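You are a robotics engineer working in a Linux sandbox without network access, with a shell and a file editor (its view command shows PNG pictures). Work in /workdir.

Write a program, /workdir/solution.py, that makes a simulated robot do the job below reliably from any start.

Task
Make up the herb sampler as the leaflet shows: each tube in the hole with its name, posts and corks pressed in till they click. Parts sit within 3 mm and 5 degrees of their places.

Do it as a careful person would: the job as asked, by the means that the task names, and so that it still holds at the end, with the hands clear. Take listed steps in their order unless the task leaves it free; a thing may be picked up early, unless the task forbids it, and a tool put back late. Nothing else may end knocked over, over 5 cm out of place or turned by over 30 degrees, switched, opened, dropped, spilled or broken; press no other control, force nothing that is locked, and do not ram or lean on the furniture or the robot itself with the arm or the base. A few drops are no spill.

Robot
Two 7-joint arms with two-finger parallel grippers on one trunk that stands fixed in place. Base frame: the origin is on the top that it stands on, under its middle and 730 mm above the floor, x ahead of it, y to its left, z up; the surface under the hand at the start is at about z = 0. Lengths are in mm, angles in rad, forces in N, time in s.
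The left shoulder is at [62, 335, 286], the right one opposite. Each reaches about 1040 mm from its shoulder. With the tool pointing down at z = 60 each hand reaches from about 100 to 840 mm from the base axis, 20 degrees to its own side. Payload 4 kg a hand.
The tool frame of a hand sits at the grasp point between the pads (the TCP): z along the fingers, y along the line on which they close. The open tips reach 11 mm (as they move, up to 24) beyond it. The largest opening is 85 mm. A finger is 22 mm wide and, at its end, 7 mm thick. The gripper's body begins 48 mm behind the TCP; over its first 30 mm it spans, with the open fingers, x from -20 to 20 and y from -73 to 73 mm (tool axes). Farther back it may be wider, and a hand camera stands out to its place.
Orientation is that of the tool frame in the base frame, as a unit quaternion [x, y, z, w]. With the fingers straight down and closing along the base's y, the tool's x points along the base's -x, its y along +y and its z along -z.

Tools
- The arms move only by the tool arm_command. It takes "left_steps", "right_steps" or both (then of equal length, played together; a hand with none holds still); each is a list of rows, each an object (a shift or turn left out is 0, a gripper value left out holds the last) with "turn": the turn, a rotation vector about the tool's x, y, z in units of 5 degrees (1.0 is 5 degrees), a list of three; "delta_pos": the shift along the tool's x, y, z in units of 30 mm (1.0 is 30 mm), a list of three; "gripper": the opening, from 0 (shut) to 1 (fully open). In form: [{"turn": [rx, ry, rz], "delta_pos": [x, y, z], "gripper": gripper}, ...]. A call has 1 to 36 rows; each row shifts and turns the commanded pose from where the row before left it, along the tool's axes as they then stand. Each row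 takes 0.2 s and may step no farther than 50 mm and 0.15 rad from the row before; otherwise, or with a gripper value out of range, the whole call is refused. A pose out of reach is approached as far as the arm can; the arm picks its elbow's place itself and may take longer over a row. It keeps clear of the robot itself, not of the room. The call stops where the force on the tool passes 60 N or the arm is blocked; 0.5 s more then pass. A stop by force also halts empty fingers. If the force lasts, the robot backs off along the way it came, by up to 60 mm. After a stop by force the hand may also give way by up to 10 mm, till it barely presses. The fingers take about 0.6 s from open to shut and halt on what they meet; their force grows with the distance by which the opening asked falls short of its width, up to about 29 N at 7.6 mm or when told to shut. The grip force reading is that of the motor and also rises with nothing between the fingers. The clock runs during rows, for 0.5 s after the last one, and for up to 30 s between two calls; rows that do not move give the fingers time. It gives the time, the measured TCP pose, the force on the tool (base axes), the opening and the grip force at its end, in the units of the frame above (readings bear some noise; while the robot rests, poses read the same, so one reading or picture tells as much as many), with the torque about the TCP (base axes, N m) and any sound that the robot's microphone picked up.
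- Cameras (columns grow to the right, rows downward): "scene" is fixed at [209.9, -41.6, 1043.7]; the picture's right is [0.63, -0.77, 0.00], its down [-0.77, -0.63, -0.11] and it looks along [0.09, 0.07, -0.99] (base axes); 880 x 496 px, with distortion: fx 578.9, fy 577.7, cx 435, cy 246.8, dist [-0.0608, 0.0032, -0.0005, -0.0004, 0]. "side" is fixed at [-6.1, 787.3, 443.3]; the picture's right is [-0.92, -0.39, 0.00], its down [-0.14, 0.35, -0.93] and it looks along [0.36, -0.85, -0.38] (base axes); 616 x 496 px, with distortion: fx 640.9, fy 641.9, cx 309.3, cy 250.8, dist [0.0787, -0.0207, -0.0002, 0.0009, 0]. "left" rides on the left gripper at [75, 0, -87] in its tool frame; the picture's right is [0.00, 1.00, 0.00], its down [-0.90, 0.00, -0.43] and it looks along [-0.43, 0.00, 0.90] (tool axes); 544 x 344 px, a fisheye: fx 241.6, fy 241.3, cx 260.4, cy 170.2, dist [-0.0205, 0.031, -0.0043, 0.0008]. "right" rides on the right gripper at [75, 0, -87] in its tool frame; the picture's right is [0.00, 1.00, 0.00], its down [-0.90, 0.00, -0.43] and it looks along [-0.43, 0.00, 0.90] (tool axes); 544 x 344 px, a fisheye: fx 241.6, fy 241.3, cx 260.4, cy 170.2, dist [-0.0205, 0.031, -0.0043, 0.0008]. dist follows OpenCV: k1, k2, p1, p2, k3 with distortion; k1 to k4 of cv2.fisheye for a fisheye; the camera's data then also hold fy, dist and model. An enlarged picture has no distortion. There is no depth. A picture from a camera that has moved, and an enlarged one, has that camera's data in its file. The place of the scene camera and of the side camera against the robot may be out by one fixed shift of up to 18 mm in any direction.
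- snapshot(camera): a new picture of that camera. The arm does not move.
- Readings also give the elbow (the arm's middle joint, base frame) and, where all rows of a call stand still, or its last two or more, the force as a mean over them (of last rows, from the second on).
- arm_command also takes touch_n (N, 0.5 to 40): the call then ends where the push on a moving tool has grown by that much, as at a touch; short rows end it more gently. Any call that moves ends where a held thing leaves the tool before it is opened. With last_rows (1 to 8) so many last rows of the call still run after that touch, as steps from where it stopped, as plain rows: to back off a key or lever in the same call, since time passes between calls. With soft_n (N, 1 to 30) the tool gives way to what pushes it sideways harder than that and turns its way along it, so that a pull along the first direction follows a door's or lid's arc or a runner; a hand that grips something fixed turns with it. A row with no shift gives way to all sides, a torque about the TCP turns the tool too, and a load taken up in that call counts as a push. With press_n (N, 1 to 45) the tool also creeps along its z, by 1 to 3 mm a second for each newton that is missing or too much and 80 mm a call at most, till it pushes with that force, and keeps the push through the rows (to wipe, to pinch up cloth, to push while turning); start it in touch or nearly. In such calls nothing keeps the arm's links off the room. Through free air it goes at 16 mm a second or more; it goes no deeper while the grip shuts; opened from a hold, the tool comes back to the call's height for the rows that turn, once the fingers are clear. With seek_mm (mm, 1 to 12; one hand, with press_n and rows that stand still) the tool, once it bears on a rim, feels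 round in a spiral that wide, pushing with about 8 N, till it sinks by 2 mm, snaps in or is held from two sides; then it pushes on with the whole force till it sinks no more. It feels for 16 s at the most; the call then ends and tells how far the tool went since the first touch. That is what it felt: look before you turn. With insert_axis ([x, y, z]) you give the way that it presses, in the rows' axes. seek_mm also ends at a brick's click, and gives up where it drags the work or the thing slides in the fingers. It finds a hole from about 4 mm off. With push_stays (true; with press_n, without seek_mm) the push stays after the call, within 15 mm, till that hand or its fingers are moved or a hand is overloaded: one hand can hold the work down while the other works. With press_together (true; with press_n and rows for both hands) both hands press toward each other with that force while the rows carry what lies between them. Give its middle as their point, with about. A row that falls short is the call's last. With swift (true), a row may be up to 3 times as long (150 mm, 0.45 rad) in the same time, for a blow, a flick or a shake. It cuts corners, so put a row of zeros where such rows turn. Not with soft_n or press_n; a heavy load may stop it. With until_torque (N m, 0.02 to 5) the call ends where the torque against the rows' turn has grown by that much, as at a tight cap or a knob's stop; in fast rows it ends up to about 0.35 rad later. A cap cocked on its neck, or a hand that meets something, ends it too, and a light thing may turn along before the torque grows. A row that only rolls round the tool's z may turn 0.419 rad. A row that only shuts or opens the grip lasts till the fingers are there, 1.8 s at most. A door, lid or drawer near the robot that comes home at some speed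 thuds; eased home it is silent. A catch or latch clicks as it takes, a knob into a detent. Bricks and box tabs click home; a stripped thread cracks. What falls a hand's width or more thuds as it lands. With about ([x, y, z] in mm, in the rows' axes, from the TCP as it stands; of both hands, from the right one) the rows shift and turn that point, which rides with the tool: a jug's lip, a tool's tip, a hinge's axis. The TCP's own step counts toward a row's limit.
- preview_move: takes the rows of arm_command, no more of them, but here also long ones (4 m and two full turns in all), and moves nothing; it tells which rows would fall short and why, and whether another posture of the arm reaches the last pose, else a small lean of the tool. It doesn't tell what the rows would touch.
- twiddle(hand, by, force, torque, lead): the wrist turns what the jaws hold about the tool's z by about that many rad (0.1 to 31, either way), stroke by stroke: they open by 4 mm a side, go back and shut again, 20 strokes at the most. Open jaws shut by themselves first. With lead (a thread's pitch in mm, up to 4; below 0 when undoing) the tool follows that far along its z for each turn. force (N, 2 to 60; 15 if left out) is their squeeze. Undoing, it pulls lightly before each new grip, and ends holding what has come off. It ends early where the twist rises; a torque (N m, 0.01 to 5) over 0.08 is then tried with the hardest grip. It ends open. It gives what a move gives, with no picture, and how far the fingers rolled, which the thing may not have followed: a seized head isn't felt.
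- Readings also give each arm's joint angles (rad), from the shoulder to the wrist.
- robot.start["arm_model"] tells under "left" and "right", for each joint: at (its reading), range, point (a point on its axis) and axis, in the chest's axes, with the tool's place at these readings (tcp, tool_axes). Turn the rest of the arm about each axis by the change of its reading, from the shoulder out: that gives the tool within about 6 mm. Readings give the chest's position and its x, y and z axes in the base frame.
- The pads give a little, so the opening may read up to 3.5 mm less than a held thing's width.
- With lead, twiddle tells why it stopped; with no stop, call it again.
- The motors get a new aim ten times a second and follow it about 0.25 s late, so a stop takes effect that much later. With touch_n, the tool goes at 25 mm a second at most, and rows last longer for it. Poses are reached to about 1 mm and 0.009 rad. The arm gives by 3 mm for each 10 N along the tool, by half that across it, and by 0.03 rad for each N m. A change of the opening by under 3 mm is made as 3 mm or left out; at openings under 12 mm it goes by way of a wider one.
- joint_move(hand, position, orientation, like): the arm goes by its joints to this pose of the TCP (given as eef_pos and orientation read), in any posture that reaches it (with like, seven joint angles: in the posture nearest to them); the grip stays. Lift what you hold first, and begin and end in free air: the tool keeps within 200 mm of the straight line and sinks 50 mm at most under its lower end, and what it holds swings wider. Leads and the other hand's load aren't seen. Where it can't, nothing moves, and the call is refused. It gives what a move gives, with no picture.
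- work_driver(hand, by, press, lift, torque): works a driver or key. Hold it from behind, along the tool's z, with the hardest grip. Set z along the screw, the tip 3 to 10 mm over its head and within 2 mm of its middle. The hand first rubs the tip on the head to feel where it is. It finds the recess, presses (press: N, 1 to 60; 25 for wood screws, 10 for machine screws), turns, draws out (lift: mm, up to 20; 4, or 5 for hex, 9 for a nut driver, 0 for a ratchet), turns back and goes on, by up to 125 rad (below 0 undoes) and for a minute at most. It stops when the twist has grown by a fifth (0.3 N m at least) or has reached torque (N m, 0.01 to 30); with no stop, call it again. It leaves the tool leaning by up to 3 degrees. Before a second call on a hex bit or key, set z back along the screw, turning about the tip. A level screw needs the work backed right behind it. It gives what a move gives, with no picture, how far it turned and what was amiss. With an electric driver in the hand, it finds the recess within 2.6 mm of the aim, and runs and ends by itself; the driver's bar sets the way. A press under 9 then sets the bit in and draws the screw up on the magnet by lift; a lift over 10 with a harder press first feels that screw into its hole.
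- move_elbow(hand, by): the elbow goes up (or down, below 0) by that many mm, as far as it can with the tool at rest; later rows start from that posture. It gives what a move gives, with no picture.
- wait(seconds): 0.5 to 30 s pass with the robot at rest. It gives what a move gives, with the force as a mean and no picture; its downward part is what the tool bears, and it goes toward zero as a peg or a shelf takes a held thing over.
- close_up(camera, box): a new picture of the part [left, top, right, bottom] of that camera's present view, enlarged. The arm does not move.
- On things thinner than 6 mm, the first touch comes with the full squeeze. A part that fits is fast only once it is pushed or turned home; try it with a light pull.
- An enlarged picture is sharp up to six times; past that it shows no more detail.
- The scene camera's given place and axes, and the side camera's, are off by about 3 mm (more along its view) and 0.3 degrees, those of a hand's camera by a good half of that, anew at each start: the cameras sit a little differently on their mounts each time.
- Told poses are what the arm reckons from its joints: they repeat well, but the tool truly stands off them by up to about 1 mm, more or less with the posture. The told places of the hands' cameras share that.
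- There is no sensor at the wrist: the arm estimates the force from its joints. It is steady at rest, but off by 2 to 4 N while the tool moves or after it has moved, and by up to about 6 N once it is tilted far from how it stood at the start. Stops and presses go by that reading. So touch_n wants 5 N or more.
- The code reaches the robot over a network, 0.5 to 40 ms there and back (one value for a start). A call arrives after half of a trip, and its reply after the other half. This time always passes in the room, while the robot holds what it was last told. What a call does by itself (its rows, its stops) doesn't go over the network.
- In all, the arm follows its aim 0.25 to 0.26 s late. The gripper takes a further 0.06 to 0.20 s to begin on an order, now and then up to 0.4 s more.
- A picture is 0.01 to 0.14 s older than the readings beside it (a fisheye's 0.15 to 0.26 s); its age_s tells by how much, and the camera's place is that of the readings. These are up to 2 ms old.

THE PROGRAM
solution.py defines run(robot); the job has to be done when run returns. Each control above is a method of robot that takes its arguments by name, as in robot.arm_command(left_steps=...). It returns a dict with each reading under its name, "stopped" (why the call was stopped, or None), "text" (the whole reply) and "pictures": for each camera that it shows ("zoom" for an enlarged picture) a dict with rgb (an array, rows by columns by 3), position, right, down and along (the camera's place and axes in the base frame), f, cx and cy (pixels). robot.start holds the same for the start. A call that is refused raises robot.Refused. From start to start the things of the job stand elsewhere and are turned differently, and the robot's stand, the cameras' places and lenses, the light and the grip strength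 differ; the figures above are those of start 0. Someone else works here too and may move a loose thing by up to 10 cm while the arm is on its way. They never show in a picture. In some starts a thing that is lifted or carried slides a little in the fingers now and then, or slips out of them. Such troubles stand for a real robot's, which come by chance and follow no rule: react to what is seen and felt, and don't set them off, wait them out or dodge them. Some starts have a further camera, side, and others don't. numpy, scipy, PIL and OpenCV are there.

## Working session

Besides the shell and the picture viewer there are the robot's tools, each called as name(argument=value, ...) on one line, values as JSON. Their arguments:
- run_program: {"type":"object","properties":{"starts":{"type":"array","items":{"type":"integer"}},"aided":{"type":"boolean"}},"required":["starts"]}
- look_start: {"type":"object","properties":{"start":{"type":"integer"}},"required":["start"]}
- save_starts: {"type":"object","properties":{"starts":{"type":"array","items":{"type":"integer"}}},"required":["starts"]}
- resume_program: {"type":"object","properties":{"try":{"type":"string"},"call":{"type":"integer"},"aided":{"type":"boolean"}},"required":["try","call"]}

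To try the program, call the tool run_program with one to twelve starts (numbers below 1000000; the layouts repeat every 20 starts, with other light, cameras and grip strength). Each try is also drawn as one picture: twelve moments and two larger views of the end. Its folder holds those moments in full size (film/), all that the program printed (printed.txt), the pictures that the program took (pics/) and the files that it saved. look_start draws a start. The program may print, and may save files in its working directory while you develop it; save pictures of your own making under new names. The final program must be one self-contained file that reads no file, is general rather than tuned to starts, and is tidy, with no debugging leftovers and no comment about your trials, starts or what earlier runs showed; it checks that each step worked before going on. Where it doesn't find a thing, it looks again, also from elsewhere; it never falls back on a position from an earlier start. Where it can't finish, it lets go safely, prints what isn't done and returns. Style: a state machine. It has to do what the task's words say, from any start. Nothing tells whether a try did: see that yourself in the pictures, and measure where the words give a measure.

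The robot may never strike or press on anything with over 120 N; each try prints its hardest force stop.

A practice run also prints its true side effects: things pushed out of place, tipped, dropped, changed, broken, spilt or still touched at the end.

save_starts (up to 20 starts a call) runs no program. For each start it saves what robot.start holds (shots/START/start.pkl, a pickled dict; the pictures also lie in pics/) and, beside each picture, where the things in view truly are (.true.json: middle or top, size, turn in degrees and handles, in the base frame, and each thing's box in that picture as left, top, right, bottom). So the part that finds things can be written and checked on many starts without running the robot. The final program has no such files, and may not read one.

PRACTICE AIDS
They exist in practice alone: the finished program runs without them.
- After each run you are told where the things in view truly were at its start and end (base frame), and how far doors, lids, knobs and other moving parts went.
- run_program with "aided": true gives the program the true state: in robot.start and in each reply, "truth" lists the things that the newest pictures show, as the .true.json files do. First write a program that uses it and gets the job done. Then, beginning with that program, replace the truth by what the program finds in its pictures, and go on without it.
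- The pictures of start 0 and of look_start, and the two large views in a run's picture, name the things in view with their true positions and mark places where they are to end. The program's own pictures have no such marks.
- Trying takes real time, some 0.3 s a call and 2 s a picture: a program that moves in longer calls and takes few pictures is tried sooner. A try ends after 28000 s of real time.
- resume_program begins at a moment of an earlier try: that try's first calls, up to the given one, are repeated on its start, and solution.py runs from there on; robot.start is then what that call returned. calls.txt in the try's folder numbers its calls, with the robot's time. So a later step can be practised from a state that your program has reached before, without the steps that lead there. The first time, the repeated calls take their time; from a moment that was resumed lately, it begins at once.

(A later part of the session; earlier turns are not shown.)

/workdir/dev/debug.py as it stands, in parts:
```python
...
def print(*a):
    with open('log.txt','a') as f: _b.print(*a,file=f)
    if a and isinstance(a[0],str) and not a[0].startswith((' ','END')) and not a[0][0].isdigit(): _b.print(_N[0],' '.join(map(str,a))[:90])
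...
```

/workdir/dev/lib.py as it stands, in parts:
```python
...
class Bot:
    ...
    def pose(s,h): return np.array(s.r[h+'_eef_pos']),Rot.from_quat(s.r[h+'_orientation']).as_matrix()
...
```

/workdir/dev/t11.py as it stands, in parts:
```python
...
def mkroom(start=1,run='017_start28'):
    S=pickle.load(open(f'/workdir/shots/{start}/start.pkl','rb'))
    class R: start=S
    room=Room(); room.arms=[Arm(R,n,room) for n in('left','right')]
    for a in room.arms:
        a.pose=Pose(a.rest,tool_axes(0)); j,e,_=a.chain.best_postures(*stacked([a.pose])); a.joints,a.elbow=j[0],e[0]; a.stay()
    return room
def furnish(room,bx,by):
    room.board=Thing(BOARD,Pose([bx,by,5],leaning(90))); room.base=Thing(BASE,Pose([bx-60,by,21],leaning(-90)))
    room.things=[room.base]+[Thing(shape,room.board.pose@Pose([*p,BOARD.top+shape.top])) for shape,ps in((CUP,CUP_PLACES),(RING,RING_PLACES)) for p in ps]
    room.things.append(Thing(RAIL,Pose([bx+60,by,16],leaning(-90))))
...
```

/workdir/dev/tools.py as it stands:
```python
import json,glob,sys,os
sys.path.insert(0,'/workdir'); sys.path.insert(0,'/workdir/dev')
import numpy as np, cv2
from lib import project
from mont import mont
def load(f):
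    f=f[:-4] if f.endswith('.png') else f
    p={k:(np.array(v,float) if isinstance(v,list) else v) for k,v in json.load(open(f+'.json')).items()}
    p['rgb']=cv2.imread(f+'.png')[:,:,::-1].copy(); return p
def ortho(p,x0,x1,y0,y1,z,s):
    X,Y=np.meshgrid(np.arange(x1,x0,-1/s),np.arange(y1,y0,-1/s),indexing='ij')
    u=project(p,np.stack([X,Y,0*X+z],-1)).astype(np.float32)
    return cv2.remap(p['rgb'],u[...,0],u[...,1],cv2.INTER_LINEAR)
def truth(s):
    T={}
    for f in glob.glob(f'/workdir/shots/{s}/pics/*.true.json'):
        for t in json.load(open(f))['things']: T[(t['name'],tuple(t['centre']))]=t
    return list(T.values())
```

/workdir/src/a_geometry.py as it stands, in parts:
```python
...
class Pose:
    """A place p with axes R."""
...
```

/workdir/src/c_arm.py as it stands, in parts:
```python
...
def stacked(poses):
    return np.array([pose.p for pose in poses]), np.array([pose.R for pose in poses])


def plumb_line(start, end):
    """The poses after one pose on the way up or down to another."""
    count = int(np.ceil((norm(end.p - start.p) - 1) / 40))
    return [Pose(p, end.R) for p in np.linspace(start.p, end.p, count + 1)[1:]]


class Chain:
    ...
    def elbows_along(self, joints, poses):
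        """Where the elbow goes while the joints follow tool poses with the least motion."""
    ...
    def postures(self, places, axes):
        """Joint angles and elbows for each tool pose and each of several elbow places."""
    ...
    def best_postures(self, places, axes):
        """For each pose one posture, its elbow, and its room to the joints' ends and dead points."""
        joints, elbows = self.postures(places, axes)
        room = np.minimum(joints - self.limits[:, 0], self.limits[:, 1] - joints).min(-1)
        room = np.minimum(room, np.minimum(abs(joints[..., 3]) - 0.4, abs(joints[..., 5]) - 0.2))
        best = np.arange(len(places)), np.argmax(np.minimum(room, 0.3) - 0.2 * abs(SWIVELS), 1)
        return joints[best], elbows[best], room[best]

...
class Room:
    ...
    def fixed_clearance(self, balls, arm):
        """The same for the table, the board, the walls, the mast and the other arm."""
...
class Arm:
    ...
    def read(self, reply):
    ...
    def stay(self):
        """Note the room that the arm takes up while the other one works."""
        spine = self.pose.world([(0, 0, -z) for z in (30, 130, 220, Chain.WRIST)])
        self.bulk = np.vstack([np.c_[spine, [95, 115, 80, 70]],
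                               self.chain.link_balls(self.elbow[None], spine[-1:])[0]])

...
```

```bash
cd /workdir && cat dev/rp.py; cat dev/t11.py | head -60; ls shots | head -30; sed -n 296,345p runs/028_start108/log.txt
```

```text
exec(open('/workdir/dev/dv.py').read())
SH={s.name:s for s in(BOARD,BASE,RAIL,LEAFLET,POST,CORK,TUBE,CUP,RING)}
def th(d): return d and Thing(SH[d['shape']],Pose(d['p'],d['R']),d['score'],d['hues'],d['herb'],d['top_known'],d['seat'],d['done'])
class D:
    def __init__(s,f):
        s.f=f.split('runs/')[-1]; s.d=d=pickle.load(open(f,'rb')); s.tool=Pose(*d['tool']); s._v=None
        s.room=Room(); s.room.things=[th(t) for t in d['things']]; s.room.board=th(d['board']); s.room.base=s.room.things[0]
        s.result=th(d.get('result')); s.pal={}
        for n,(w,l) in d['pal'].items(): p=Palette.__new__(Palette); p.wood,p.labels=w,l; s.pal[n]=p
    @property
    def view(s):
        if s._v is None:
            p=dict(s.d['picture']); p['rgb']=cv2.imdecode(p['rgb'],1); s._v=View(p,Pose(),s.d['blockers']); s._v.pose=Pose(*s.d['pose'])
        return s._v
def dumps(runs,tag):
    for f in sorted(glob.glob(f'/workdir/runs/{runs}/d*_{tag}.pkl')): yield D(f)
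exec(open('/workdir/dev/dv.py').read())
def mkroom(start=1,run='017_start28'):
    S=pickle.load(open(f'/workdir/shots/{start}/start.pkl','rb'))
    class R: start=S
    room=Room(); room.arms=[Arm(R,n,room) for n in('left','right')]
    for a in room.arms:
        a.pose=Pose(a.rest,tool_axes(0)); j,e,_=a.chain.best_postures(*stacked([a.pose])); a.joints,a.elbow=j[0],e[0]; a.stay()
    return room
def furnish(room,bx,by):
    room.board=Thing(BOARD,Pose([bx,by,5],leaning(90))); room.base=Thing(BASE,Pose([bx-60,by,21],leaning(-90)))
    room.things=[room.base]+[Thing(shape,room.board.pose@Pose([*p,BOARD.top+shape.top])) for shape,ps in((CUP,CUP_PLACES),(RING,RING_PLACES)) for p in ps]
    room.things.append(Thing(RAIL,Pose([bx+60,by,16],leaning(-90))))
if __name__=='__main__':
  for bx,by in((330,-10),(280,90),(280,-60)):
    for seat in(0,1):
        room=mkroom(); furnish(room,bx,by); P=Planner(room)
        t=Thing(POST,room.seat(POST,seat)@Pose(R=leaning(0,180)),seat=seat); room.things.append(t)
        g=P.best_grasp([t],room.arms)
        print(bx,by,seat,g and (g.cost,g.arm.name,g.tool.p,tool_angles(g.tool.R)))
        if g:
            g.arm.load=g.load; room.things.remove(t); p=P.best_placing(g.arm,False); T=p.target@g.load.pose.inverse(); print('   ',p.cost,T.p,tool_angles(T.R))
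0
1
10
11
12
13
14
15
16
17
18
19
2
3
4
5
6
7
8
9
570 t692 c47 CHOOSE
    plan 17.8 left [ 450.5 -108.1   26.6] (-15,-45) open 42 cork [ 462.6 -111.4   13. ] tilt 180.0 az 0 sc 0.53 herb None
570 t692 c48 APPROACH
       joint_move
    seen cork [ 459.7 -111.4   13. ] tilt 180.0 az 0 sc 0.60 moved [-2.9 -0.1 -0. ] 
    plan 17.2 left [ 447.6 -108.2   26.5] (-15,-45) open 42 cork [ 459.7 -111.4   13. ] tilt 180.0 az 0 sc 0.53 herb None
575 t717 c53 GRASP
       F [1.3, -3.0, -0.3]
    feel 10N from [-20.98   6.7   21.59] to [-0.48 -0.5   0.09] 
583 t728 c53 CARRY
    placing 1.4 seat None [361.1 263.9  36.8] (90,45)
    load w27.6 [-2.48  0.26  3.54] [ 0.   0.1 -0. ] sc 0.58 
592 t738 c53 SET_DOWN
       F [1.2, -1.5, 0.7]
    feel 7N from [ 0.22  0.12 12.31] to [ 0.02  0.12 -0.39] 
596 t743 c53 CHOOSE
    plan 9.7 left [361.1 232.4  36.6] (90,-45) open 42 cork [361.1 250.2  23.9] tilt 90.0 az -90 sc 0.58 herb None
596 t743 c54 APPROACH
    seen cork [360.5 249.1  24.3] tilt 90.0 az -90 sc 0.61 moved [-0.6 -1.1  0.4] 
    plan 9.5 left [360.4 231.3  36.9] (90,-45) open 42 cork [360.5 249.1  24.3] tilt 90.0 az -90 sc 0.58 herb None
605 t754 c57 GRASP
       F [-1.5, -0.3, -2.7]
    feel 10N from [ -0.03 -22.58  21.99] to [0.27 0.92 0.89] 
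612 t764 c57 CARRY
    placing 0.8 seat None [ 293.  -103.    39.9] (30,45)
    load w27.6 [-2.29  0.69  1.51] [0.  0.3 0. ] sc 0.70 
622 t775 c58 SET_DOWN
       F [0.7, -0.5, 1.1]
    feel 7N from [ 0.28  0.77 11.69] to [ 0.08 -0.13 -0.01] 
626 t780 c58 CHOOSE
    plan 0.6 right [ 285.7 -108.6   45.4] (-165,-15) open 42 cork [ 281.3 -109.8   23. ] tilt 0.0 az 0 sc 0.70 herb None
626 t780 c58 APPROACH
    seen cork [ 280.7 -110.7   22.6] tilt 0.0 az 0 sc 0.64 moved [-0.6 -0.9 -0.4] 
    plan 0.4 right [ 285.1 -109.5   45.1] (-165,-15) open 42 cork [ 280.7 -110.7   22.6] tilt 0.0 az 0 sc 0.70 herb None
634 t791 c59 GRASP
       F [-0.4, 0.9, -2.9]
    feel 10N from [ 7.36  3.19 30.83] to [-0.44 -0.91 -0.87] 
640 t800 c59 CARRY
    placing 0.4 seat 1 [222.5 135.6 158.1] (-105,-15)
    load w27.9 [-1.66  0.36  1.49] [ 0.2 -0.4 -0.1] sc 0.62 
645 t805 c60 INSERT
    rack [-1.3   0.63  0.  ] 0.30 deg sc 0.80
    mouth [0.1  0.37 0.05] sc 0.71
       F [-0.6, 0.1, -2.8]
    feel 8N from [-0.08 -0.07 21.94] to [0.12 0.93 5.94] TOUCH
655 t816 c60 CHOOSE
655 t816 c60 PRESS
       heard: snap
       F [-1.9, -1.3, 21.2]
    feel 26N from [ 0.76 -0.05 22.31] to [ 0.76  2.55 12.61] 
```

```bash
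cd /workdir && cat dev/dv.py; cat > dev/t16.py <<'E'
exec(open('/workdir/dev/t11.py').read().split("if __name__")[0])
room=mkroom(8); furnish(room,281,90)
a=room.arms[0]
rows=[l.split() for l in open('/workdir/runs/028_start108/arms.txt')]
r=[x for x in rows if x[0]=='553'][0]; v=np.array(r[3:],float)
print(len(v))
for h,arm in enumerate(room.arms):
    w=v[17*h:17*h+17]
    arm.pose=Pose(w[:3],Rotation.from_quat(w[3:7]).as_matrix()); arm.elbow=w[7:10]; arm.joints=w[10:]; arm.stay()
goal=Pose([408,-111,69],a.pose.R)
path=plumb_line(a.pose,goal)
places,axes=stacked([a.pose]+path)
tops=a.chain.postures(places,axes)[1][:,0]
el=a.chain.elbows_along(a.joints,path)
print(tops,el)
print([room.fixed_clearance(np.r_[e,72][None],a) for e in el])
print([room.fixed_clearance(np.r_[e,80][None],a) for e in tops])
print(a.chain.best_postures(places,axes))
E
python3 dev/t16.py
```

```text
import sys,glob,time,json,os,pickle
sys.path.insert(0,'/workdir'); sys.path.insert(0,'/workdir/dev')
from tools import load,truth,mont
for f in sorted(glob.glob('/workdir/src/[a-z]_*.py')): exec(compile(open(f).read(),f,'exec'))
np.set_printoptions(precision=2,suppress=True,linewidth=200)
def overlay(view,things,s=1,crop=None,step=1.5,blockers=NO_BALLS,col=(255,0,0),im=None):
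    if im is None: im=cv2.resize(view.rgb[:,:,::-1],None,fx=s,fy=s,interpolation=cv2.INTER_CUBIC)
    for t in things:
        P,T,w=t.outline(view.pose.p,step); ok=view.shows(P,blockers)
        for u,ww in zip((view.project(P[ok])+.5)*s-.5,w[ok]): cv2.circle(im,(int(u[0]*16),int(u[1]*16)),12,col if ww>.6 else (0,160,0),-1,cv2.LINE_AA,4)
    if crop:
        u=view.project(things[0].pose.p)*s; r=crop/view.pixel(things[0].pose.p)*s
        im=cv2.getRectSubPix(im,(int(2*r),int(2*r)),(float(u[0]),float(u[1])))
    return im
def desc(t):
    a=t.pose.axis; return '%s %s tilt %.1f az %.1f sc %.2f'%(t.shape.name,t.pose.p,np.degrees(np.arccos(np.clip(a[2],-1,1))),azimuth(a if isinstance(t.shape,Turned) else t.pose.R[:,0]),t.score)
def from_truth(t):
    n=t['name']; c=np.array(t['centre'],float); yaw=t['yaw']
    if 'board' in n: return Thing(BOARD,Pose([*c[:2],5],leaning(90)))
    if 'base' in n: return Thing(BASE,Pose(c,leaning(yaw)))
    if 'rail' in n: return Thing(RAIL,Pose(c,leaning(yaw)))
    if 'leaflet' in n: return Thing(LEAFLET,Pose(c-26*heading(yaw+90),leaning(yaw+90,-62)@leaning(90)))
    if 'tube' in n: return Thing(TUBE,Pose([*c[:2],67.5]))
    if 'post' in n: return Thing(POST,Pose(c,leaning(yaw+90,90)))
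    if 'cork' in n: return Thing(CORK,Pose(c,leaning(yaw-90,t['tilt'])))
def data(d):
    D=pickle.load(open(f'/workdir/runs/{d}/data.pkl','rb')); D['things']=[from_truth(t) for t in D['truth']]; return D
def hview(l,err=Pose()):
    T=Pose(*l['tool']); b=carried(hand_balls(l['opening']),*stacked([T]))[0]
    return View(l['picture'],T@err@T.inverse(),b[norm(b[:,:3]-l['picture']['position'])>45])
I3=np.eye(3)
def calib(D,hand,n=3):
    base=[t for t in D['things'] if t.shape is BASE][0]; T=[];S=[]
    for l in [l for l in D['looks'] if l['tag']=='cal' and l['hand']==hand][:n]:
        v=hview(l); t=fit([v],base,freedoms(4*I3,.3*I3),8); T.append(Pose(*l['tool'])); S.append(t.pose)
    return mount_error(T,S)
def resid(v,t,reach=1.0,step=.7):
    P,T,w=t.outline(v.pose.p,step); ok=v.shows(P); P,T,w=P[ok],T[ok],w[ok]; px=v.pixel(t.pose.p)
    n,o,s=v.edges_near(P,T,reach/px); k=np.argmax(s*np.exp(-(o*px/reach)**2),1); i=np.arange(len(P))
    J=np.stack([((v.project(P+.01*a)-v.project(P))*n).sum(1)*100 for a in t.pose.R.T],1)
    return t.pose.local(P),J,o[i,k],s[i,k]
class FakeRobot:
    def __init__(s,D): s.D=D; s.start={}
    def snapshot(s,camera): return {'pictures':{'scene':s.D['scene']}}
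    def close_up(s,camera,box):
        H,W=s.D['scene']['rgb'].shape[:2]
        k=(int((box[0]+box[2])/2//(W/4)),int((box[1]+box[3])/2//(H/4)))
        return {'pictures':{'zoom':s.D['tiles'].get(k) or next(iter(s.D['tiles'].values()))}}
def sdata(d):
    D=pickle.load(open(f'/workdir/runs/{d}/data.pkl','rb')); names=[t['name'] for t in D['truth']]
    D['truth']+= [t for t in D['truth0'] if t['name'] not in names]
    D['things']=[from_truth(t) for t in D['truth']]; return D
RUNS=sorted(os.path.basename(p) for p in glob.glob('/workdir/runs/017_*'))
34
[[107.72 166.39 670.55]
 [111.86 152.27 663.68]
 [116.79 135.44 654.57]
 [122.4  116.31 642.9 ]
 [128.52  95.43 628.37]
 [134.98  73.42 610.79]
 [141.57  50.98 590.05]
 [148.07  28.86 566.21]] [[114.34 154.74 664.48]
 [116.8  137.01 655.39]
 [118.89 116.72 643.72]
 [120.27  94.27 629.11]
 [120.62  70.25 611.25]
 [119.75  45.42 589.95]
 [117.65  20.64 565.15]]
[np.float64(69.0229125768573), np.float64(57.71288636185241), np.float64(46.510026064417104), np.float64(33.73268370491459), np.float64(17.193631833197315), np.float64(4.076032095630296), np.float64(-1.9902677844857806)]
[np.float64(66.44393114193517), np.float64(57.646536713299895), np.float64(48.63940202647444), np.float64(40.8786836856396), np.float64(32.612550834344404), np.float64(23.05561062659268), np.float64(18.469486196074598), np.float64(20.722040262953385)]
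(array([[ 1.29,  0.42, -0.  ,  1.55,  0.87,  1.1 , -1.68],
       [ 1.29,  0.46,  0.  ,  1.62,  0.92,  1.03, -1.77],
       [ 1.29,  0.5 , -0.  ,  1.68,  0.97,  0.97, -1.87],
       [ 1.29,  0.56,  0.  ,  1.73,  1.03,  0.91, -1.98],
       [ 1.29,  0.62,  0.  ,  1.77,  1.11,  0.86, -2.1 ],
       [ 1.29,  0.69, -0.  ,  1.79,  1.18,  0.82, -2.21],
       [ 1.29,  0.76, -0.  ,  1.81,  1.27,  0.79, -2.33],
       [ 1.29,  0.84,  0.  ,  1.82,  1.35,  0.77, -2.45]]), array([[107.72, 166.39, 670.55],
       [111.86, 152.27, 663.68],
       [116.79, 135.44, 654.57],
       [122.4 , 116.31, 642.9 ],
       [128.52,  95.43, 628.37],
       [134.98,  73.42, 610.79],
       [141.57,  50.98, 590.05],
       [148.07,  28.86, 566.21]]), array([0.9 , 0.83, 0.77, 0.71, 0.66, 0.62, 0.59, 0.57]))
```

run_program(starts=[103,109,110,111,112,113])

```text
start 103: the program ran to its end; ended at 764 s after 655 calls; force stops 0; side effects: none; picture: runs/029_start103/film.png
truly, at the start (base frame, mm): rack rail middle [434.0, 176.0, 16.0], turned -93.0 degrees; mint tube middle [330.0, 290.0, 68.0], turned -120.0 degrees; camomile tube middle [260.0, 410.0, 68.0], turned -105.0 degrees; hibiscus tube middle [330.0, 350.0, 68.0], turned -90.0 degrees; lavender tube middle [260.0, 350.0, 68.0], turned -75.0 degrees; marigold tube middle [260.0, 290.0, 68.0], turned -60.0 degrees; rack post middle [347.0, -64.0, 19.0], turned -127.0 degrees; rack post middle [396.0, -227.0, 19.0], turned -173.0 degrees; cork stopper middle [271.0, -76.0, 23.0], turned 17.0 degrees; cork stopper middle [322.0, -203.0, 23.0], turned -142.0 degrees; cork stopper middle [373.0, -136.0, 23.0], turned 45.0 degrees; cork stopper middle [468.0, 5.0, 14.0], turned 88.0 degrees; cork stopper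 middle [439.0, -250.0, 23.0], turned 73.0 degrees; herb sampler leaflet middle [608.0, 164.0, 133.0], turned -84.0 degrees; sampler board middle [330.0, 90.0, 19.0], turned -90.0 degrees; rack base middle [270.0, 90.0, 21.0], turned -90.0 degrees
truly, at the end (base frame, mm): rack rail middle [271.0, 90.0, 86.0], turned -90.0 degrees; mint tube middle [271.0, 174.0, 78.0], turned -105.0 degrees; camomile tube middle [270.0, 131.0, 78.0], turned 150.0 degrees; hibiscus tube middle [271.0, 90.0, 78.0], turned -134.0 degrees; lavender tube middle [271.0, 47.0, 78.0], turned 91.0 degrees; marigold tube middle [271.0, 5.0, 78.0], turned -44.0 degrees; rack post middle [271.0, -28.0, 56.0], turned -27.0 degrees; rack post middle [270.0, 208.0, 56.0], turned -64.0 degrees; cork stopper middle [271.0, 47.0, 136.0], turned 17.0 degrees; cork stopper middle [271.0, 5.0, 136.0], turned -127.0 degrees; cork stopper middle [270.0, 131.0, 136.0], turned 90.0 degrees; cork stopper middle [271.0, 174.0, 136.0], turned 91.0 degrees; cork stopper middle [271.0, 90.0, 136.0], turned 134.0 degrees; herb sampler leaflet middle [608.0, 164.0, 133.0], turned -84.0 degrees

start 109: the program ran to its end; ended at 1123 s after 978 calls; force stops 0; side effects: none; picture: runs/029_start109/film.png
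truly, at the start (base frame, mm): rack rail middle [412.0, 112.0, 16.0], turned -95.0 degrees; mint tube middle [330.0, 140.0, 68.0], turned -120.0 degrees; camomile tube middle [260.0, 260.0, 68.0], turned -105.0 degrees; hibiscus tube middle [330.0, 200.0, 68.0], turned -90.0 degrees; lavender tube middle [260.0, 200.0, 68.0], turned -75.0 degrees; marigold tube middle [260.0, 140.0, 68.0], turned -60.0 degrees; rack post middle [424.0, -125.0, 19.0], turned 140.0 degrees; rack post middle [363.0, -380.0, 19.0], turned 164.0 degrees; cork stopper middle [347.0, -309.0, 23.0], turned -168.0 degrees; cork stopper middle [287.0, -332.0, 23.0], turned -54.0 degrees; cork stopper middle [424.0, -343.0, 23.0], turned 140.0 degrees; cork stopper middle [308.0, -238.0, 23.0], turned -168.0 degrees; cork stopper middle [335.0, -474.0, 13.0], turned -33.0 degrees; herb sampler leaflet middle [616.0, -82.0, 133.0], turned -93.0 degrees; sampler board middle [330.0, -60.0, 19.0], turned -90.0 degrees; rack base middle [270.0, -60.0, 21.0], turned -90.0 degrees
truly, at the end (base frame, mm): rack rail middle [270.0, -61.0, 86.0], turned -90.0 degrees; mint tube middle [270.0, 23.0, 78.0], turned -121.0 degrees; camomile tube middle [269.0, -19.0, 78.0], turned 0.0 degrees; hibiscus tube middle [269.0, -61.0, 78.0], turned -106.0 degrees; lavender tube middle [270.0, -103.0, 78.0], turned -45.0 degrees; marigold tube middle [270.0, -145.0, 78.0], turned -31.0 degrees; rack post middle [270.0, -179.0, 56.0], turned 65.0 degrees; rack post middle [270.0, 57.0, 56.0], turned -60.0 degrees; cork stopper middle [270.0, -103.0, 136.0], turned -124.0 degrees; cork stopper middle [269.0, -61.0, 136.0], turned -69.0 degrees; cork stopper middle [270.0, -145.0, 136.0], turned -130.0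 degrees; cork stopper middle [270.0, 23.0, 136.0], turned 156.0 degrees; cork stopper middle [269.0, -19.0, 136.0], turned 171.0 degrees
86 approach: the right arm did not get to [462. -88.  85.]
863 carry: the right arm did not get to [404. 111.  77.]

start 110: the program ran to its end; ended at 688 s after 617 calls; force stops 0; side effects: none; picture: runs/029_start110/film.png
truly, at the start (base frame, mm): rack rail middle [390.0, 40.0, 16.0], turned -90.0 degrees; mint tube middle [330.0, 240.0, 68.0], turned -120.0 degrees; camomile tube middle [260.0, 360.0, 68.0], turned -105.0 degrees; hibiscus tube middle [330.0, 300.0, 68.0], turned -90.0 degrees; lavender tube middle [260.0, 300.0, 68.0], turned -75.0 degrees; marigold tube middle [260.0, 240.0, 68.0], turned -60.0 degrees; rack post middle [339.0, 33.0, 19.0], turned -142.0 degrees; rack post middle [310.0, -237.0, 19.0], turned 131.0 degrees; cork stopper middle [310.0, -309.0, 23.0], turned -130.0 degrees; cork stopper middle [265.0, -149.0, 23.0], turned 118.0 degrees; cork stopper middle [255.0, -280.0, 23.0], turned -90.0 degrees; cork stopper middle [335.0, -157.0, 23.0], turned 38.0 degrees; cork stopper middle [402.0, -334.0, 13.0], turned -176.0 degrees; herb sampler leaflet middle [602.0, -8.0, 133.0], turned -89.0 degrees; sampler board middle [330.0, 40.0, 19.0], turned -90.0 degrees; rack base middle [270.0, 40.0, 21.0], turned -90.0 degrees
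truly, at the end (base frame, mm): rack rail middle [270.0, 41.0, 86.0], turned -90.0 degrees; mint tube middle [269.0, 124.0, 78.0], turned -120.0 degrees; camomile tube middle [270.0, 82.0, 78.0], turned 165.0 degrees; hibiscus tube middle [270.0, 40.0, 78.0], turned -167.0 degrees; lavender tube middle [271.0, -2.0, 78.0], turned 61.0 degrees; marigold tube middle [271.0, -44.0, 78.0], turned -79.0 degrees; rack post middle [271.0, -78.0, 56.0], turned -32.0 degrees; rack post middle [270.0, 158.0, 56.0], turned -73.0 degrees; cork stopper middle [270.0, 82.0, 136.0], turned -9.0 degrees; cork stopper middle [271.0, -2.0, 136.0], turned 133.0 degrees; cork stopper middle [270.0, 40.0, 136.0], turned -179.0 degrees; cork stopper middle [271.0, -44.0, 136.0], turned 22.0 degrees; cork stopper middle [269.0, 124.0, 136.0], turned -2.0 degrees

start 111: the program ran to its end; ended at 476 s after 353 calls; force stops 0; side effects: pressed on wallx- with the arm or base; picture: runs/029_start111/film.png
truly, at the start (base frame, mm): rack rail middle [416.0, 19.0, 16.0], turned 99.0 degrees; mint tube middle [330.0, 140.0, 68.0], turned -120.0 degrees; camomile tube middle [260.0, 260.0, 68.0], turned -105.0 degrees; hibiscus tube middle [330.0, 200.0, 68.0], turned -90.0 degrees; lavender tube middle [260.0, 200.0, 68.0], turned -75.0 degrees; marigold tube middle [260.0, 140.0, 68.0], turned -60.0 degrees; rack post middle [472.0, -268.0, 9.0], turned -20.0 degrees; rack post middle [285.0, -340.0, 19.0], turned 156.0 degrees; cork stopper middle [267.0, -253.0, 23.0], turned 158.0 degrees; cork stopper middle [378.0, -390.0, 23.0], turned 125.0 degrees; cork stopper middle [378.0, -318.0, 23.0], turned -59.0 degrees; cork stopper middle [466.0, -171.0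, 13.0], turned -107.0 degrees; cork stopper middle [318.0, -394.0, 23.0], turned 147.0 degrees; herb sampler leaflet middle [585.0, -60.0, 133.0], turned -90.0 degrees; sampler board middle [330.0, -60.0, 19.0], turned -90.0 degrees; rack base middle [270.0, -60.0, 21.0], turned -90.0 degrees
truly, at the end (base frame, mm): rack rail middle [416.0, 19.0, 16.0], turned 99.0 degrees; mint tube middle [330.0, 140.0, 68.0], turned -120.0 degrees; camomile tube middle [260.0, 260.0, 68.0], turned -105.0 degrees; hibiscus tube middle [330.0, 200.0, 68.0], turned -90.0 degrees; lavender tube middle [260.0, 200.0, 68.0], turned -75.0 degrees; marigold tube middle [260.0, 140.0, 68.0], turned -60.0 degrees; rack post middle [272.0, -178.0, 56.0], turned -108.0 degrees; rack post middle [253.0, -340.0, 19.0], turned 30.0 degrees; cork stopper middle [267.0, -253.0, 23.0], turned 158.0 degrees; cork stopper middle [378.0, -390.0, 23.0], turned 125.0 degrees; cork stopper middle [378.0, -318.0, 23.0], turned -59.0 degrees; cork stopper middle [466.0, -171.0, 13.0], turned -107.0 degrees; cork stopper middle [318.0, -394.0, 23.0], turned 147.0 degrees
91 grasp: the fingers met something on the way to the post
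243 approach: the left arm did not get to [ 221. -288.   79.]
264 approach: the left arm did not get to [ 224. -288.   79.]
285 approach: the left arm did not get to [ 224. -288.   79.]
308 approach: the left arm did not get to [ 224. -288.   79.]
329 approach: the left arm did not get to [ 224. -288.   79.]
350 approach: the left arm did not get to [ 224. -288.   79.]
353 Not done: 2 of 2 posts not in place.
353 Not done: 1 of 1 rails not in place.
353 Not done: 5 of 5 tubes not in place.
353 Not done: 5 of 5 corks not in place.

start 112: the program ran to its end; ended at 745 s after 665 calls; force stops 0; side effects: none; picture: runs/029_start112/film.png
truly, at the start (base frame, mm): rack rail middle [390.0, -60.0, 16.0], turned -90.0 degrees; mint tube middle [330.0, 140.0, 68.0], turned -120.0 degrees; camomile tube middle [260.0, 260.0, 68.0], turned -105.0 degrees; hibiscus tube middle [330.0, 200.0, 68.0], turned -90.0 degrees; lavender tube middle [260.0, 200.0, 68.0], turned -75.0 degrees; marigold tube middle [260.0, 140.0, 68.0], turned -60.0 degrees; rack post middle [372.0, -224.0, 19.0], turned -171.0 degrees; rack post middle [250.0, -350.0, 19.0], turned 159.0 degrees; cork stopper middle [500.0, -396.0, 13.0], turned -89.0 degrees; cork stopper middle [277.0, -225.0, 23.0], turned -166.0 degrees; cork stopper middle [392.0, -415.0, 23.0], turned 10.0 degrees; cork stopper middle [320.0, -260.0, 23.0], turned -90.0 degrees; cork stopper middle [335.0, -347.0, 23.0], turned 93.0 degrees; herb sampler leaflet middle [602.0, -119.0, 133.0], turned -93.0 degrees; sampler board middle [330.0, -60.0, 19.0], turned -90.0 degrees; rack base middle [270.0, -60.0, 21.0], turned -90.0 degrees
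truly, at the end (base frame, mm): rack rail middle [271.0, -59.0, 86.0], turned -90.0 degrees; mint tube middle [271.0, 25.0, 78.0], turned -120.0 degrees; camomile tube middle [271.0, -18.0, 78.0], turned 0.0 degrees; hibiscus tube middle [271.0, -60.0, 78.0], turned -105.0 degrees; lavender tube middle [271.0, -101.0, 78.0], turned -45.0 degrees; marigold tube middle [271.0, -144.0, 78.0], turned -30.0 degrees; rack post middle [270.0, -178.0, 56.0], turned 61.0 degrees; rack post middle [271.0, 58.0, 56.0], turned -33.0 degrees; cork stopper middle [271.0, 25.0, 136.0], turned 135.0 degrees; cork stopper middle [271.0, -18.0, 136.0], turned -152.0 degrees; cork stopper middle [271.0, -144.0, 136.0], turned 86.0 degrees; cork stopper middle [271.0, -60.0, 136.0], turned -44.0 degrees; cork stopper middle [271.0, -101.0, 136.0], turned 154.0 degrees

start 113: the program ran to its end; ended at 989 s after 834 calls; force stops 0; side effects: none; picture: runs/029_start113/film.png
truly, at the start (base frame, mm): rack rail middle [407.0, 188.0, 16.0], turned -98.0 degrees; mint tube middle [330.0, 290.0, 68.0], turned -120.0 degrees; camomile tube middle [260.0, 410.0, 68.0], turned -105.0 degrees; hibiscus tube middle [330.0, 350.0, 68.0], turned -90.0 degrees; lavender tube middle [260.0, 350.0, 68.0], turned -75.0 degrees; marigold tube middle [260.0, 290.0, 68.0], turned -60.0 degrees; rack post middle [386.0, -132.0, 19.0], turned -136.0 degrees; rack post middle [266.0, -323.0, 9.0], turned 89.0 degrees; cork stopper middle [325.0, -164.0, 23.0], turned 95.0 degrees; cork stopper middle [446.0, -221.0, 23.0], turned -40.0 degrees; cork stopper middle [336.0, -288.0, 14.0], turned 180.0 degrees; cork stopper middle [335.0, -50.0, 23.0], turned 2.0 degrees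; cork stopper middle [302.0, -116.0, 23.0], turned 168.0 degrees; herb sampler leaflet middle [576.0, 35.0, 133.0], turned -94.0 degrees; sampler board middle [330.0, 90.0, 19.0], turned -90.0 degrees; rack base middle [270.0, 90.0, 21.0], turned -90.0 degrees
truly, at the end (base frame, mm): rack rail middle [270.0, 91.0, 86.0], turned -90.0 degrees; mint tube middle [270.0, 176.0, 78.0], turned -120.0 degrees; camomile tube middle [269.0, 133.0, 78.0], turned 135.0 degrees; hibiscus tube middle [269.0, 91.0, 78.0], turned -120.0 degrees; lavender tube middle [269.0, 49.0, 78.0], turned 90.0 degrees; marigold tube middle [270.0, 8.0, 78.0], turned -45.0 degrees; rack post middle [269.0, 209.0, 56.0], turned -71.0 degrees; rack post middle [270.0, -27.0, 56.0], turned 3.0 degrees; cork stopper middle [269.0, 91.0, 136.0], turned 109.0 degrees; cork stopper middle [269.0, 133.0, 136.0], turned 34.0 degrees; cork stopper middle [270.0, 176.0, 136.0], turned -69.0 degrees; cork stopper middle [269.0, 49.0, 136.0], turned 62.0 degrees; cork stopper middle [270.0, 8.0, 136.0], turned 167.0 degrees
```

```bash
cd /workdir && grep -v "^       F\|CHOOSE" runs/029_start111/log.txt | sed -n 1,150p | cut -c1-170; grep -n -i "wall" runs/029_start111/*.txt | head
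```

```text
0 t0 c0 SET_UP
    rail [412.7  13.5  16. ] tilt 0.0 az -81 sc 0.93 
    tube [256.6 134.5  67.5] tilt 0.0 az 0 sc 0.65 [ 76.  15.  34. 121.   3.]
    tube [256.6 254.6  67.5] tilt 0.0 az 0 sc 0.65 [ 60.   0.  49. 137.  18.]
    tube [326.5 194.5  67.5] tilt 0.0 az 0 sc 0.62 [113.  52.   3.  84.  34.]
    tube [326.5 134.5  67.5] tilt 0.0 az 0 sc 0.61 [  2.  59. 108. 165.  77.]
    tube [256.5 194.6  67.5] tilt 0.0 az 0 sc 0.61 [165. 134.  85.   2. 116.]
    cork [ 263.4 -258.8   23. ] tilt 0.0 az 0 sc 0.75 
    cork [ 314.7 -399.9   23. ] tilt 0.0 az 0 sc 0.74 
    cork [ 374.6 -395.7   23. ] tilt 0.0 az 0 sc 0.73 
    post [ 281.1 -346.5   19. ] tilt 90.0 az -114 sc 0.72 
    cork [ 374.6 -323.7   23. ] tilt 0.0 az 0 sc 0.70 
    post [ 466.7 -272.8    9. ] tilt 90.0 az -109 sc 0.58 
    cork [ 463.  -177.2   13.4] tilt 68.0 az -2 sc 0.48 
24 t11 c15 CALIBRATE
       joint_move
    fix [  3.77   6.14 -10.2 ] [array([ 1.47, -1.46,  0.39]), array([-1.09, -1.15,  1.53])] base [269.3 -59.8  21. ] tilt 0.0 az -90 sc 0.94 board [330.2 -59.5   5. ] til
    plan 5.0 right [ 273.8 -364.7   35.6] (-114,52) open 32 post [ 284.9 -340.3   19. ] tilt 90.0 az -114 sc 0.72 herb None
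64 t82 c18 APPROACH
    seen post [ 284.2 -340.4   18.4] tilt 90.0 az -114 sc 0.71 moved [-0.7 -0.  -0.6] 
    plan 5.9 right [ 273.2 -364.8   34.9] (-114,52) open 32 post [ 284.2 -340.4   18.4] tilt 90.0 az -114 sc 0.72 herb None
85 t106 c18 GRASP
      STOP stopped in row 8 (right hand): the arm was blocked (upper arm on something outside); the commanded pose is now the measured one
       the right upper arm leant on something, up to 163 N
    feel 10N from [-10.08 -22.82  19.37] to [-0.98 -4.72  2.17] TOUCH
       the right upper arm leant on something, up to 172 N
grasp: the fingers met something on the way to the post
91 t114 c18 RECOVER
93 t116 c18 SURVEY
       joint_move
    rail [416.5  19.6  16. ] tilt 0.0 az -81 sc 0.93 
    tube [260.4 140.6  67.5] tilt 0.0 az 0 sc 0.65 [ 77.  16.  33. 120.   1.]
    tube [260.3 260.7  67.5] tilt 0.0 az 0 sc 0.64 [ 60.   1.  50. 137.  18.]
    tube [330.3 200.7  67.5] tilt 0.0 az 0 sc 0.62 [112.  51.   2.  86.  33.]
    tube [330.3 140.7  67.5] tilt 0.0 az 0 sc 0.61 [  2.  59. 108. 165.  76.]
    tube [260.2 200.7  67.5] tilt 0.0 az 0 sc 0.59 [164. 135.  86.   2. 117.]
    cork [ 318.4 -393.8   23. ] tilt 0.0 az 0 sc 0.75 
    cork [ 267.2 -252.7   23. ] tilt 0.0 az 0 sc 0.74 
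    cork [ 378.3 -389.6   23. ] tilt 0.0 az 0 sc 0.73 
    post [ 284.9 -340.3   19. ] tilt 90.0 az -114 sc 0.73 
    cork [ 378.4 -317.6   23. ] tilt 0.0 az 0 sc 0.70 
    post [ 471.7 -267.1    9. ] tilt 90.0 az -113 sc 0.55 
110 t124 c35 CALIBRATE
    fix [  3.77   6.14 -10.2 ] [array([ 1.47, -1.46,  0.39]), array([-1.09, -1.15,  1.53])] base [270.3 -59.6  21. ] tilt 0.0 az -90 sc 0.94 board [330.2 -59.5   5. ] til
110 t124 c35 INSPECT
115 t147 c35 SEARCH
    rail [416.5  19.6  16. ] tilt 0.0 az -81 sc 0.93 
    tube [260.4 140.6  67.5] tilt 0.0 az 0 sc 0.65 [ 77.  16.  33. 120.   1.]
    tube [260.3 260.7  67.5] tilt 0.0 az 0 sc 0.64 [ 60.   1.  50. 137.  18.]
    tube [330.3 200.7  67.5] tilt 0.0 az 0 sc 0.62 [112.  51.   2.  86.  33.]
    tube [330.3 140.7  67.5] tilt 0.0 az 0 sc 0.61 [  2.  59. 108. 165.  76.]
    tube [260.2 200.7  67.5] tilt 0.0 az 0 sc 0.59 [164. 135.  86.   2. 117.]
    cork [ 318.4 -393.8   23. ] tilt 0.0 az 0 sc 0.75 
    cork [ 267.2 -252.7   23. ] tilt 0.0 az 0 sc 0.74 
    cork [ 378.3 -389.6   23. ] tilt 0.0 az 0 sc 0.73 
    post [ 284.9 -340.3   19. ] tilt 90.0 az -114 sc 0.73 
    cork [ 378.4 -317.6   23. ] tilt 0.0 az 0 sc 0.70 
    post [ 471.7 -267.1    9. ] tilt 90.0 az -113 sc 0.55 
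    rail [416.5  19.6  16. ] tilt 0.0 az -81 sc 0.93 
    tube [260.4 140.6  67.5] tilt 0.0 az 0 sc 0.65 [ 77.  16.  33. 120.   1.]
    tube [260.3 260.7  67.5] tilt 0.0 az 0 sc 0.64 [ 60.   1.  50. 137.  18.]
    tube [330.3 200.7  67.5] tilt 0.0 az 0 sc 0.62 [112.  51.   2.  86.  33.]
    tube [330.3 140.7  67.5] tilt 0.0 az 0 sc 0.61 [  2.  59. 108. 165.  76.]
    tube [260.2 200.7  67.5] tilt 0.0 az 0 sc 0.59 [164. 135.  86.   2. 117.]
    cork [ 318.4 -393.8   23. ] tilt 0.0 az 0 sc 0.75 
    cork [ 267.2 -252.7   23. ] tilt 0.0 az 0 sc 0.74 
    cork [ 378.3 -389.6   23. ] tilt 0.0 az 0 sc 0.73 
    post [ 284.9 -340.3   19. ] tilt 90.0 az -114 sc 0.73 
    cork [ 378.4 -317.6   23. ] tilt 0.0 az 0 sc 0.70 
    post [ 471.7 -267.1    9. ] tilt 90.0 az -113 sc 0.55 
    rail [416.5  19.6  16. ] tilt 0.0 az -81 sc 0.93 
    tube [260.4 140.6  67.5] tilt 0.0 az 0 sc 0.65 [ 77.  16.  33. 120.   1.]
    tube [260.3 260.7  67.5] tilt 0.0 az 0 sc 0.64 [ 60.   1.  50. 137.  18.]
    tube [330.3 200.7  67.5] tilt 0.0 az 0 sc 0.62 [112.  51.   2.  86.  33.]
    tube [330.3 140.7  67.5] tilt 0.0 az 0 sc 0.61 [  2.  59. 108. 165.  76.]
    tube [260.2 200.7  67.5] tilt 0.0 az 0 sc 0.59 [164. 135.  86.   2. 117.]
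    cork [ 318.4 -393.8   23. ] tilt 0.0 az 0 sc 0.75 
    cork [ 267.2 -252.7   23. ] tilt 0.0 az 0 sc 0.74 
    cork [ 378.3 -389.6   23. ] tilt 0.0 az 0 sc 0.73 
    post [ 284.9 -340.3   19. ] tilt 90.0 az -114 sc 0.73 
    cork [ 378.4 -317.6   23. ] tilt 0.0 az 0 sc 0.70 
    post [ 471.7 -267.1    9. ] tilt 90.0 az -113 sc 0.55 
    rail [416.5  19.6  16. ] tilt 0.0 az -81 sc 0.93 
    tube [260.4 140.6  67.5] tilt 0.0 az 0 sc 0.65 [ 77.  16.  33. 120.   1.]
    tube [260.3 260.7  67.5] tilt 0.0 az 0 sc 0.64 [ 60.   1.  50. 137.  18.]
    tube [330.3 200.7  67.5] tilt 0.0 az 0 sc 0.62 [112.  51.   2.  86.  33.]
    tube [330.3 140.7  67.5] tilt 0.0 az 0 sc 0.61 [  2.  59. 108. 165.  76.]
    tube [260.2 200.7  67.5] tilt 0.0 az 0 sc 0.59 [164. 135.  86.   2. 117.]
    cork [ 318.4 -393.8   23. ] tilt 0.0 az 0 sc 0.75 
    cork [ 267.2 -252.7   23. ] tilt 0.0 az 0 sc 0.74 
    cork [ 378.3 -389.6   23. ] tilt 0.0 az 0 sc 0.73 
    post [ 284.9 -340.3   19. ] tilt 90.0 az -114 sc 0.73 
    cork [ 378.4 -317.6   23. ] tilt 0.0 az 0 sc 0.70 
    post [ 471.7 -267.1    9. ] tilt 90.0 az -113 sc 0.55 
    cork [ 465.9 -170.4   13.4] tilt 68.0 az -1 sc 0.47 
    plan 5.6 right [ 292.1 -324.4   36.9] (66,45) open 32 post [ 284.9 -340.3   19. ] tilt 90.0 az -114 sc 0.73 herb None
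132 t171 c48 APPROACH
    seen post [ 284.2 -339.7   18.5] tilt 90.0 az -114 sc 0.69 moved [-0.7  0.7 -0.5] 
    plan 5.5 right [ 291.3 -323.7   36.5] (66,45) open 32 post [ 284.2 -339.7   18.5] tilt 90.0 az -114 sc 0.73 herb None
137 t181 c49 GRASP
    feel 10N from [ 8.67 21.74 21.95] to [-0.23 -0.96 -0.45] 
143 t188 c49 CARRY
    placing 1.8 seat 0 [283.9  49.8  72.5] (-210,-45)
    load w18.0 [0.63 0.02 0.56] [-0.2  0.2  0.2] sc 0.65 
149 t195 c49 INSERT
    rack [0.53 0.03 0.  ] 0.03 deg sc 0.83
    feel 10N from [ 0.24 -0.03 21.51] to [-0.06  0.67  8.01] TOUCH
157 t204 c49 PRESS
    feel 24N from [ 0.87 -0.41 21.81] to [ 0.57  0.49 13.81] TOUCH
    plan 7.9 right [ 468.8 -274.    26.9] (-113,45) open 25 post [ 471.7 -267.1    9. ] tilt 90.0 az -113 sc 0.55 herb None
165 t214 c51 APPROACH
    seen post [ 471.8 -267.7    9.1] tilt 90.0 az -110 sc 0.67 moved [ 0.1 -0.6  0.1] 
    plan 7.4 right [ 469.3 -274.7   27. ] (-110,45) open 25 post [ 471.8 -267.7    9.1] tilt 90.0 az -110 sc 0.55 herb None
175 t228 c52 GRASP
    feel 10N from [ -7.66 -21.98  22.85] to [ 0.24 -0.18  0.65] 
182 t236 c52 CARRY
    placing 2.4 seat 1 [ 286.8 -186.8   63.5] (-210,-45)
    load w17.6 [0.04 0.04 0.  ] [-0.1  0.5  0.1] sc 0.60 
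188 t243 c52 INSERT
    rack [-0.37  0.44  0.  ] 0.09 deg sc 0.81
    feel 10N from [ 0.09  0.66 21.53] to [0.89 0.46 8.13] TOUCH
196 t252 c52 PRESS
    feel 24N from [ 0.06 -0.65 22.01] to [ 0.56  0.35 13.51] TOUCH
    plan 16.8 right [281.7  51.6  68.7] (-30,38) open 32 post [269.1  58.9  56. ] tilt 180.0 az -90 sc 0.65 herb None
204 t263 c55 APPROACH
    seen post [269.9  59.   55.9] tilt 180.0 az -90 sc 0.67 moved [ 0.8  0.1 -0.1] 
    plan 16.7 right [284.   55.2  68.6] (-15,38) open 32 post [269.9  59.   55.9] tilt 180.0 az -90 sc 0.65 herb None
210 t273 c56 GRASP
    feel 10N from [18.61 -5.21 25.12] to [-0.09 -0.01 -0.18] 
    rack [ 0.69 -0.47  0.  ] 0.52 deg sc 0.89
219 t284 c57 CARRY
    placing 2.1 seat None [ 257.6 -350.6   33.5] (-240,-52)
    load w18.0 [-0.69  0.53 -0.2 ] [-0.  -0.2 -0. ] sc 0.85 
233 t303 c57 SET_DOWN
    feel 7N from [ 0.3  -0.85 12.51] to [ 0.1  -0.75  1.11] 
    plan 3.0 left [ 242.6 -324.7   36.9] (-240,45) open 32 post [ 251.4 -339.8   19. ] tilt 90.0 az 120 sc 0.85 herb None
237 t308 c58 APPROACH
       joint_move
approach: the left arm did not get to [ 221. -288.   79.]
243 t322 c58 RECOVER
244 t322 c58 SURVEY
       joint_move
    rail [416.5  19.6  16. ] tilt 0.0 az -81 sc 0.93 
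    tube [260.3 260.8  67.5] tilt 0.0 az 0 sc 0.66 [ 61.   0.  49. 137.  18.]
    tube [260.4 140.6  67.5] tilt 0.0 az 0 sc 0.66 [ 77.  16.  33. 121.   2.]
    tube [330.3 200.7  67.5] tilt 0.0 az 0 sc 0.62 [113.  52.   3.  84.  34.]
    tube [260.3 200.8  67.5] tilt 0.0 az 0 sc 0.61 [166. 133.  84.   4. 115.]
    tube [330.3 140.7  67.5] tilt 0.0 az 0 sc 0.61 [  4.  57. 106. 167.  75.]
    cork [ 318.5 -393.8   23. ] tilt 0.0 az 0 sc 0.74 
    cork [ 267.2 -252.7   23. ] tilt 0.0 az 0 sc 0.74 
```

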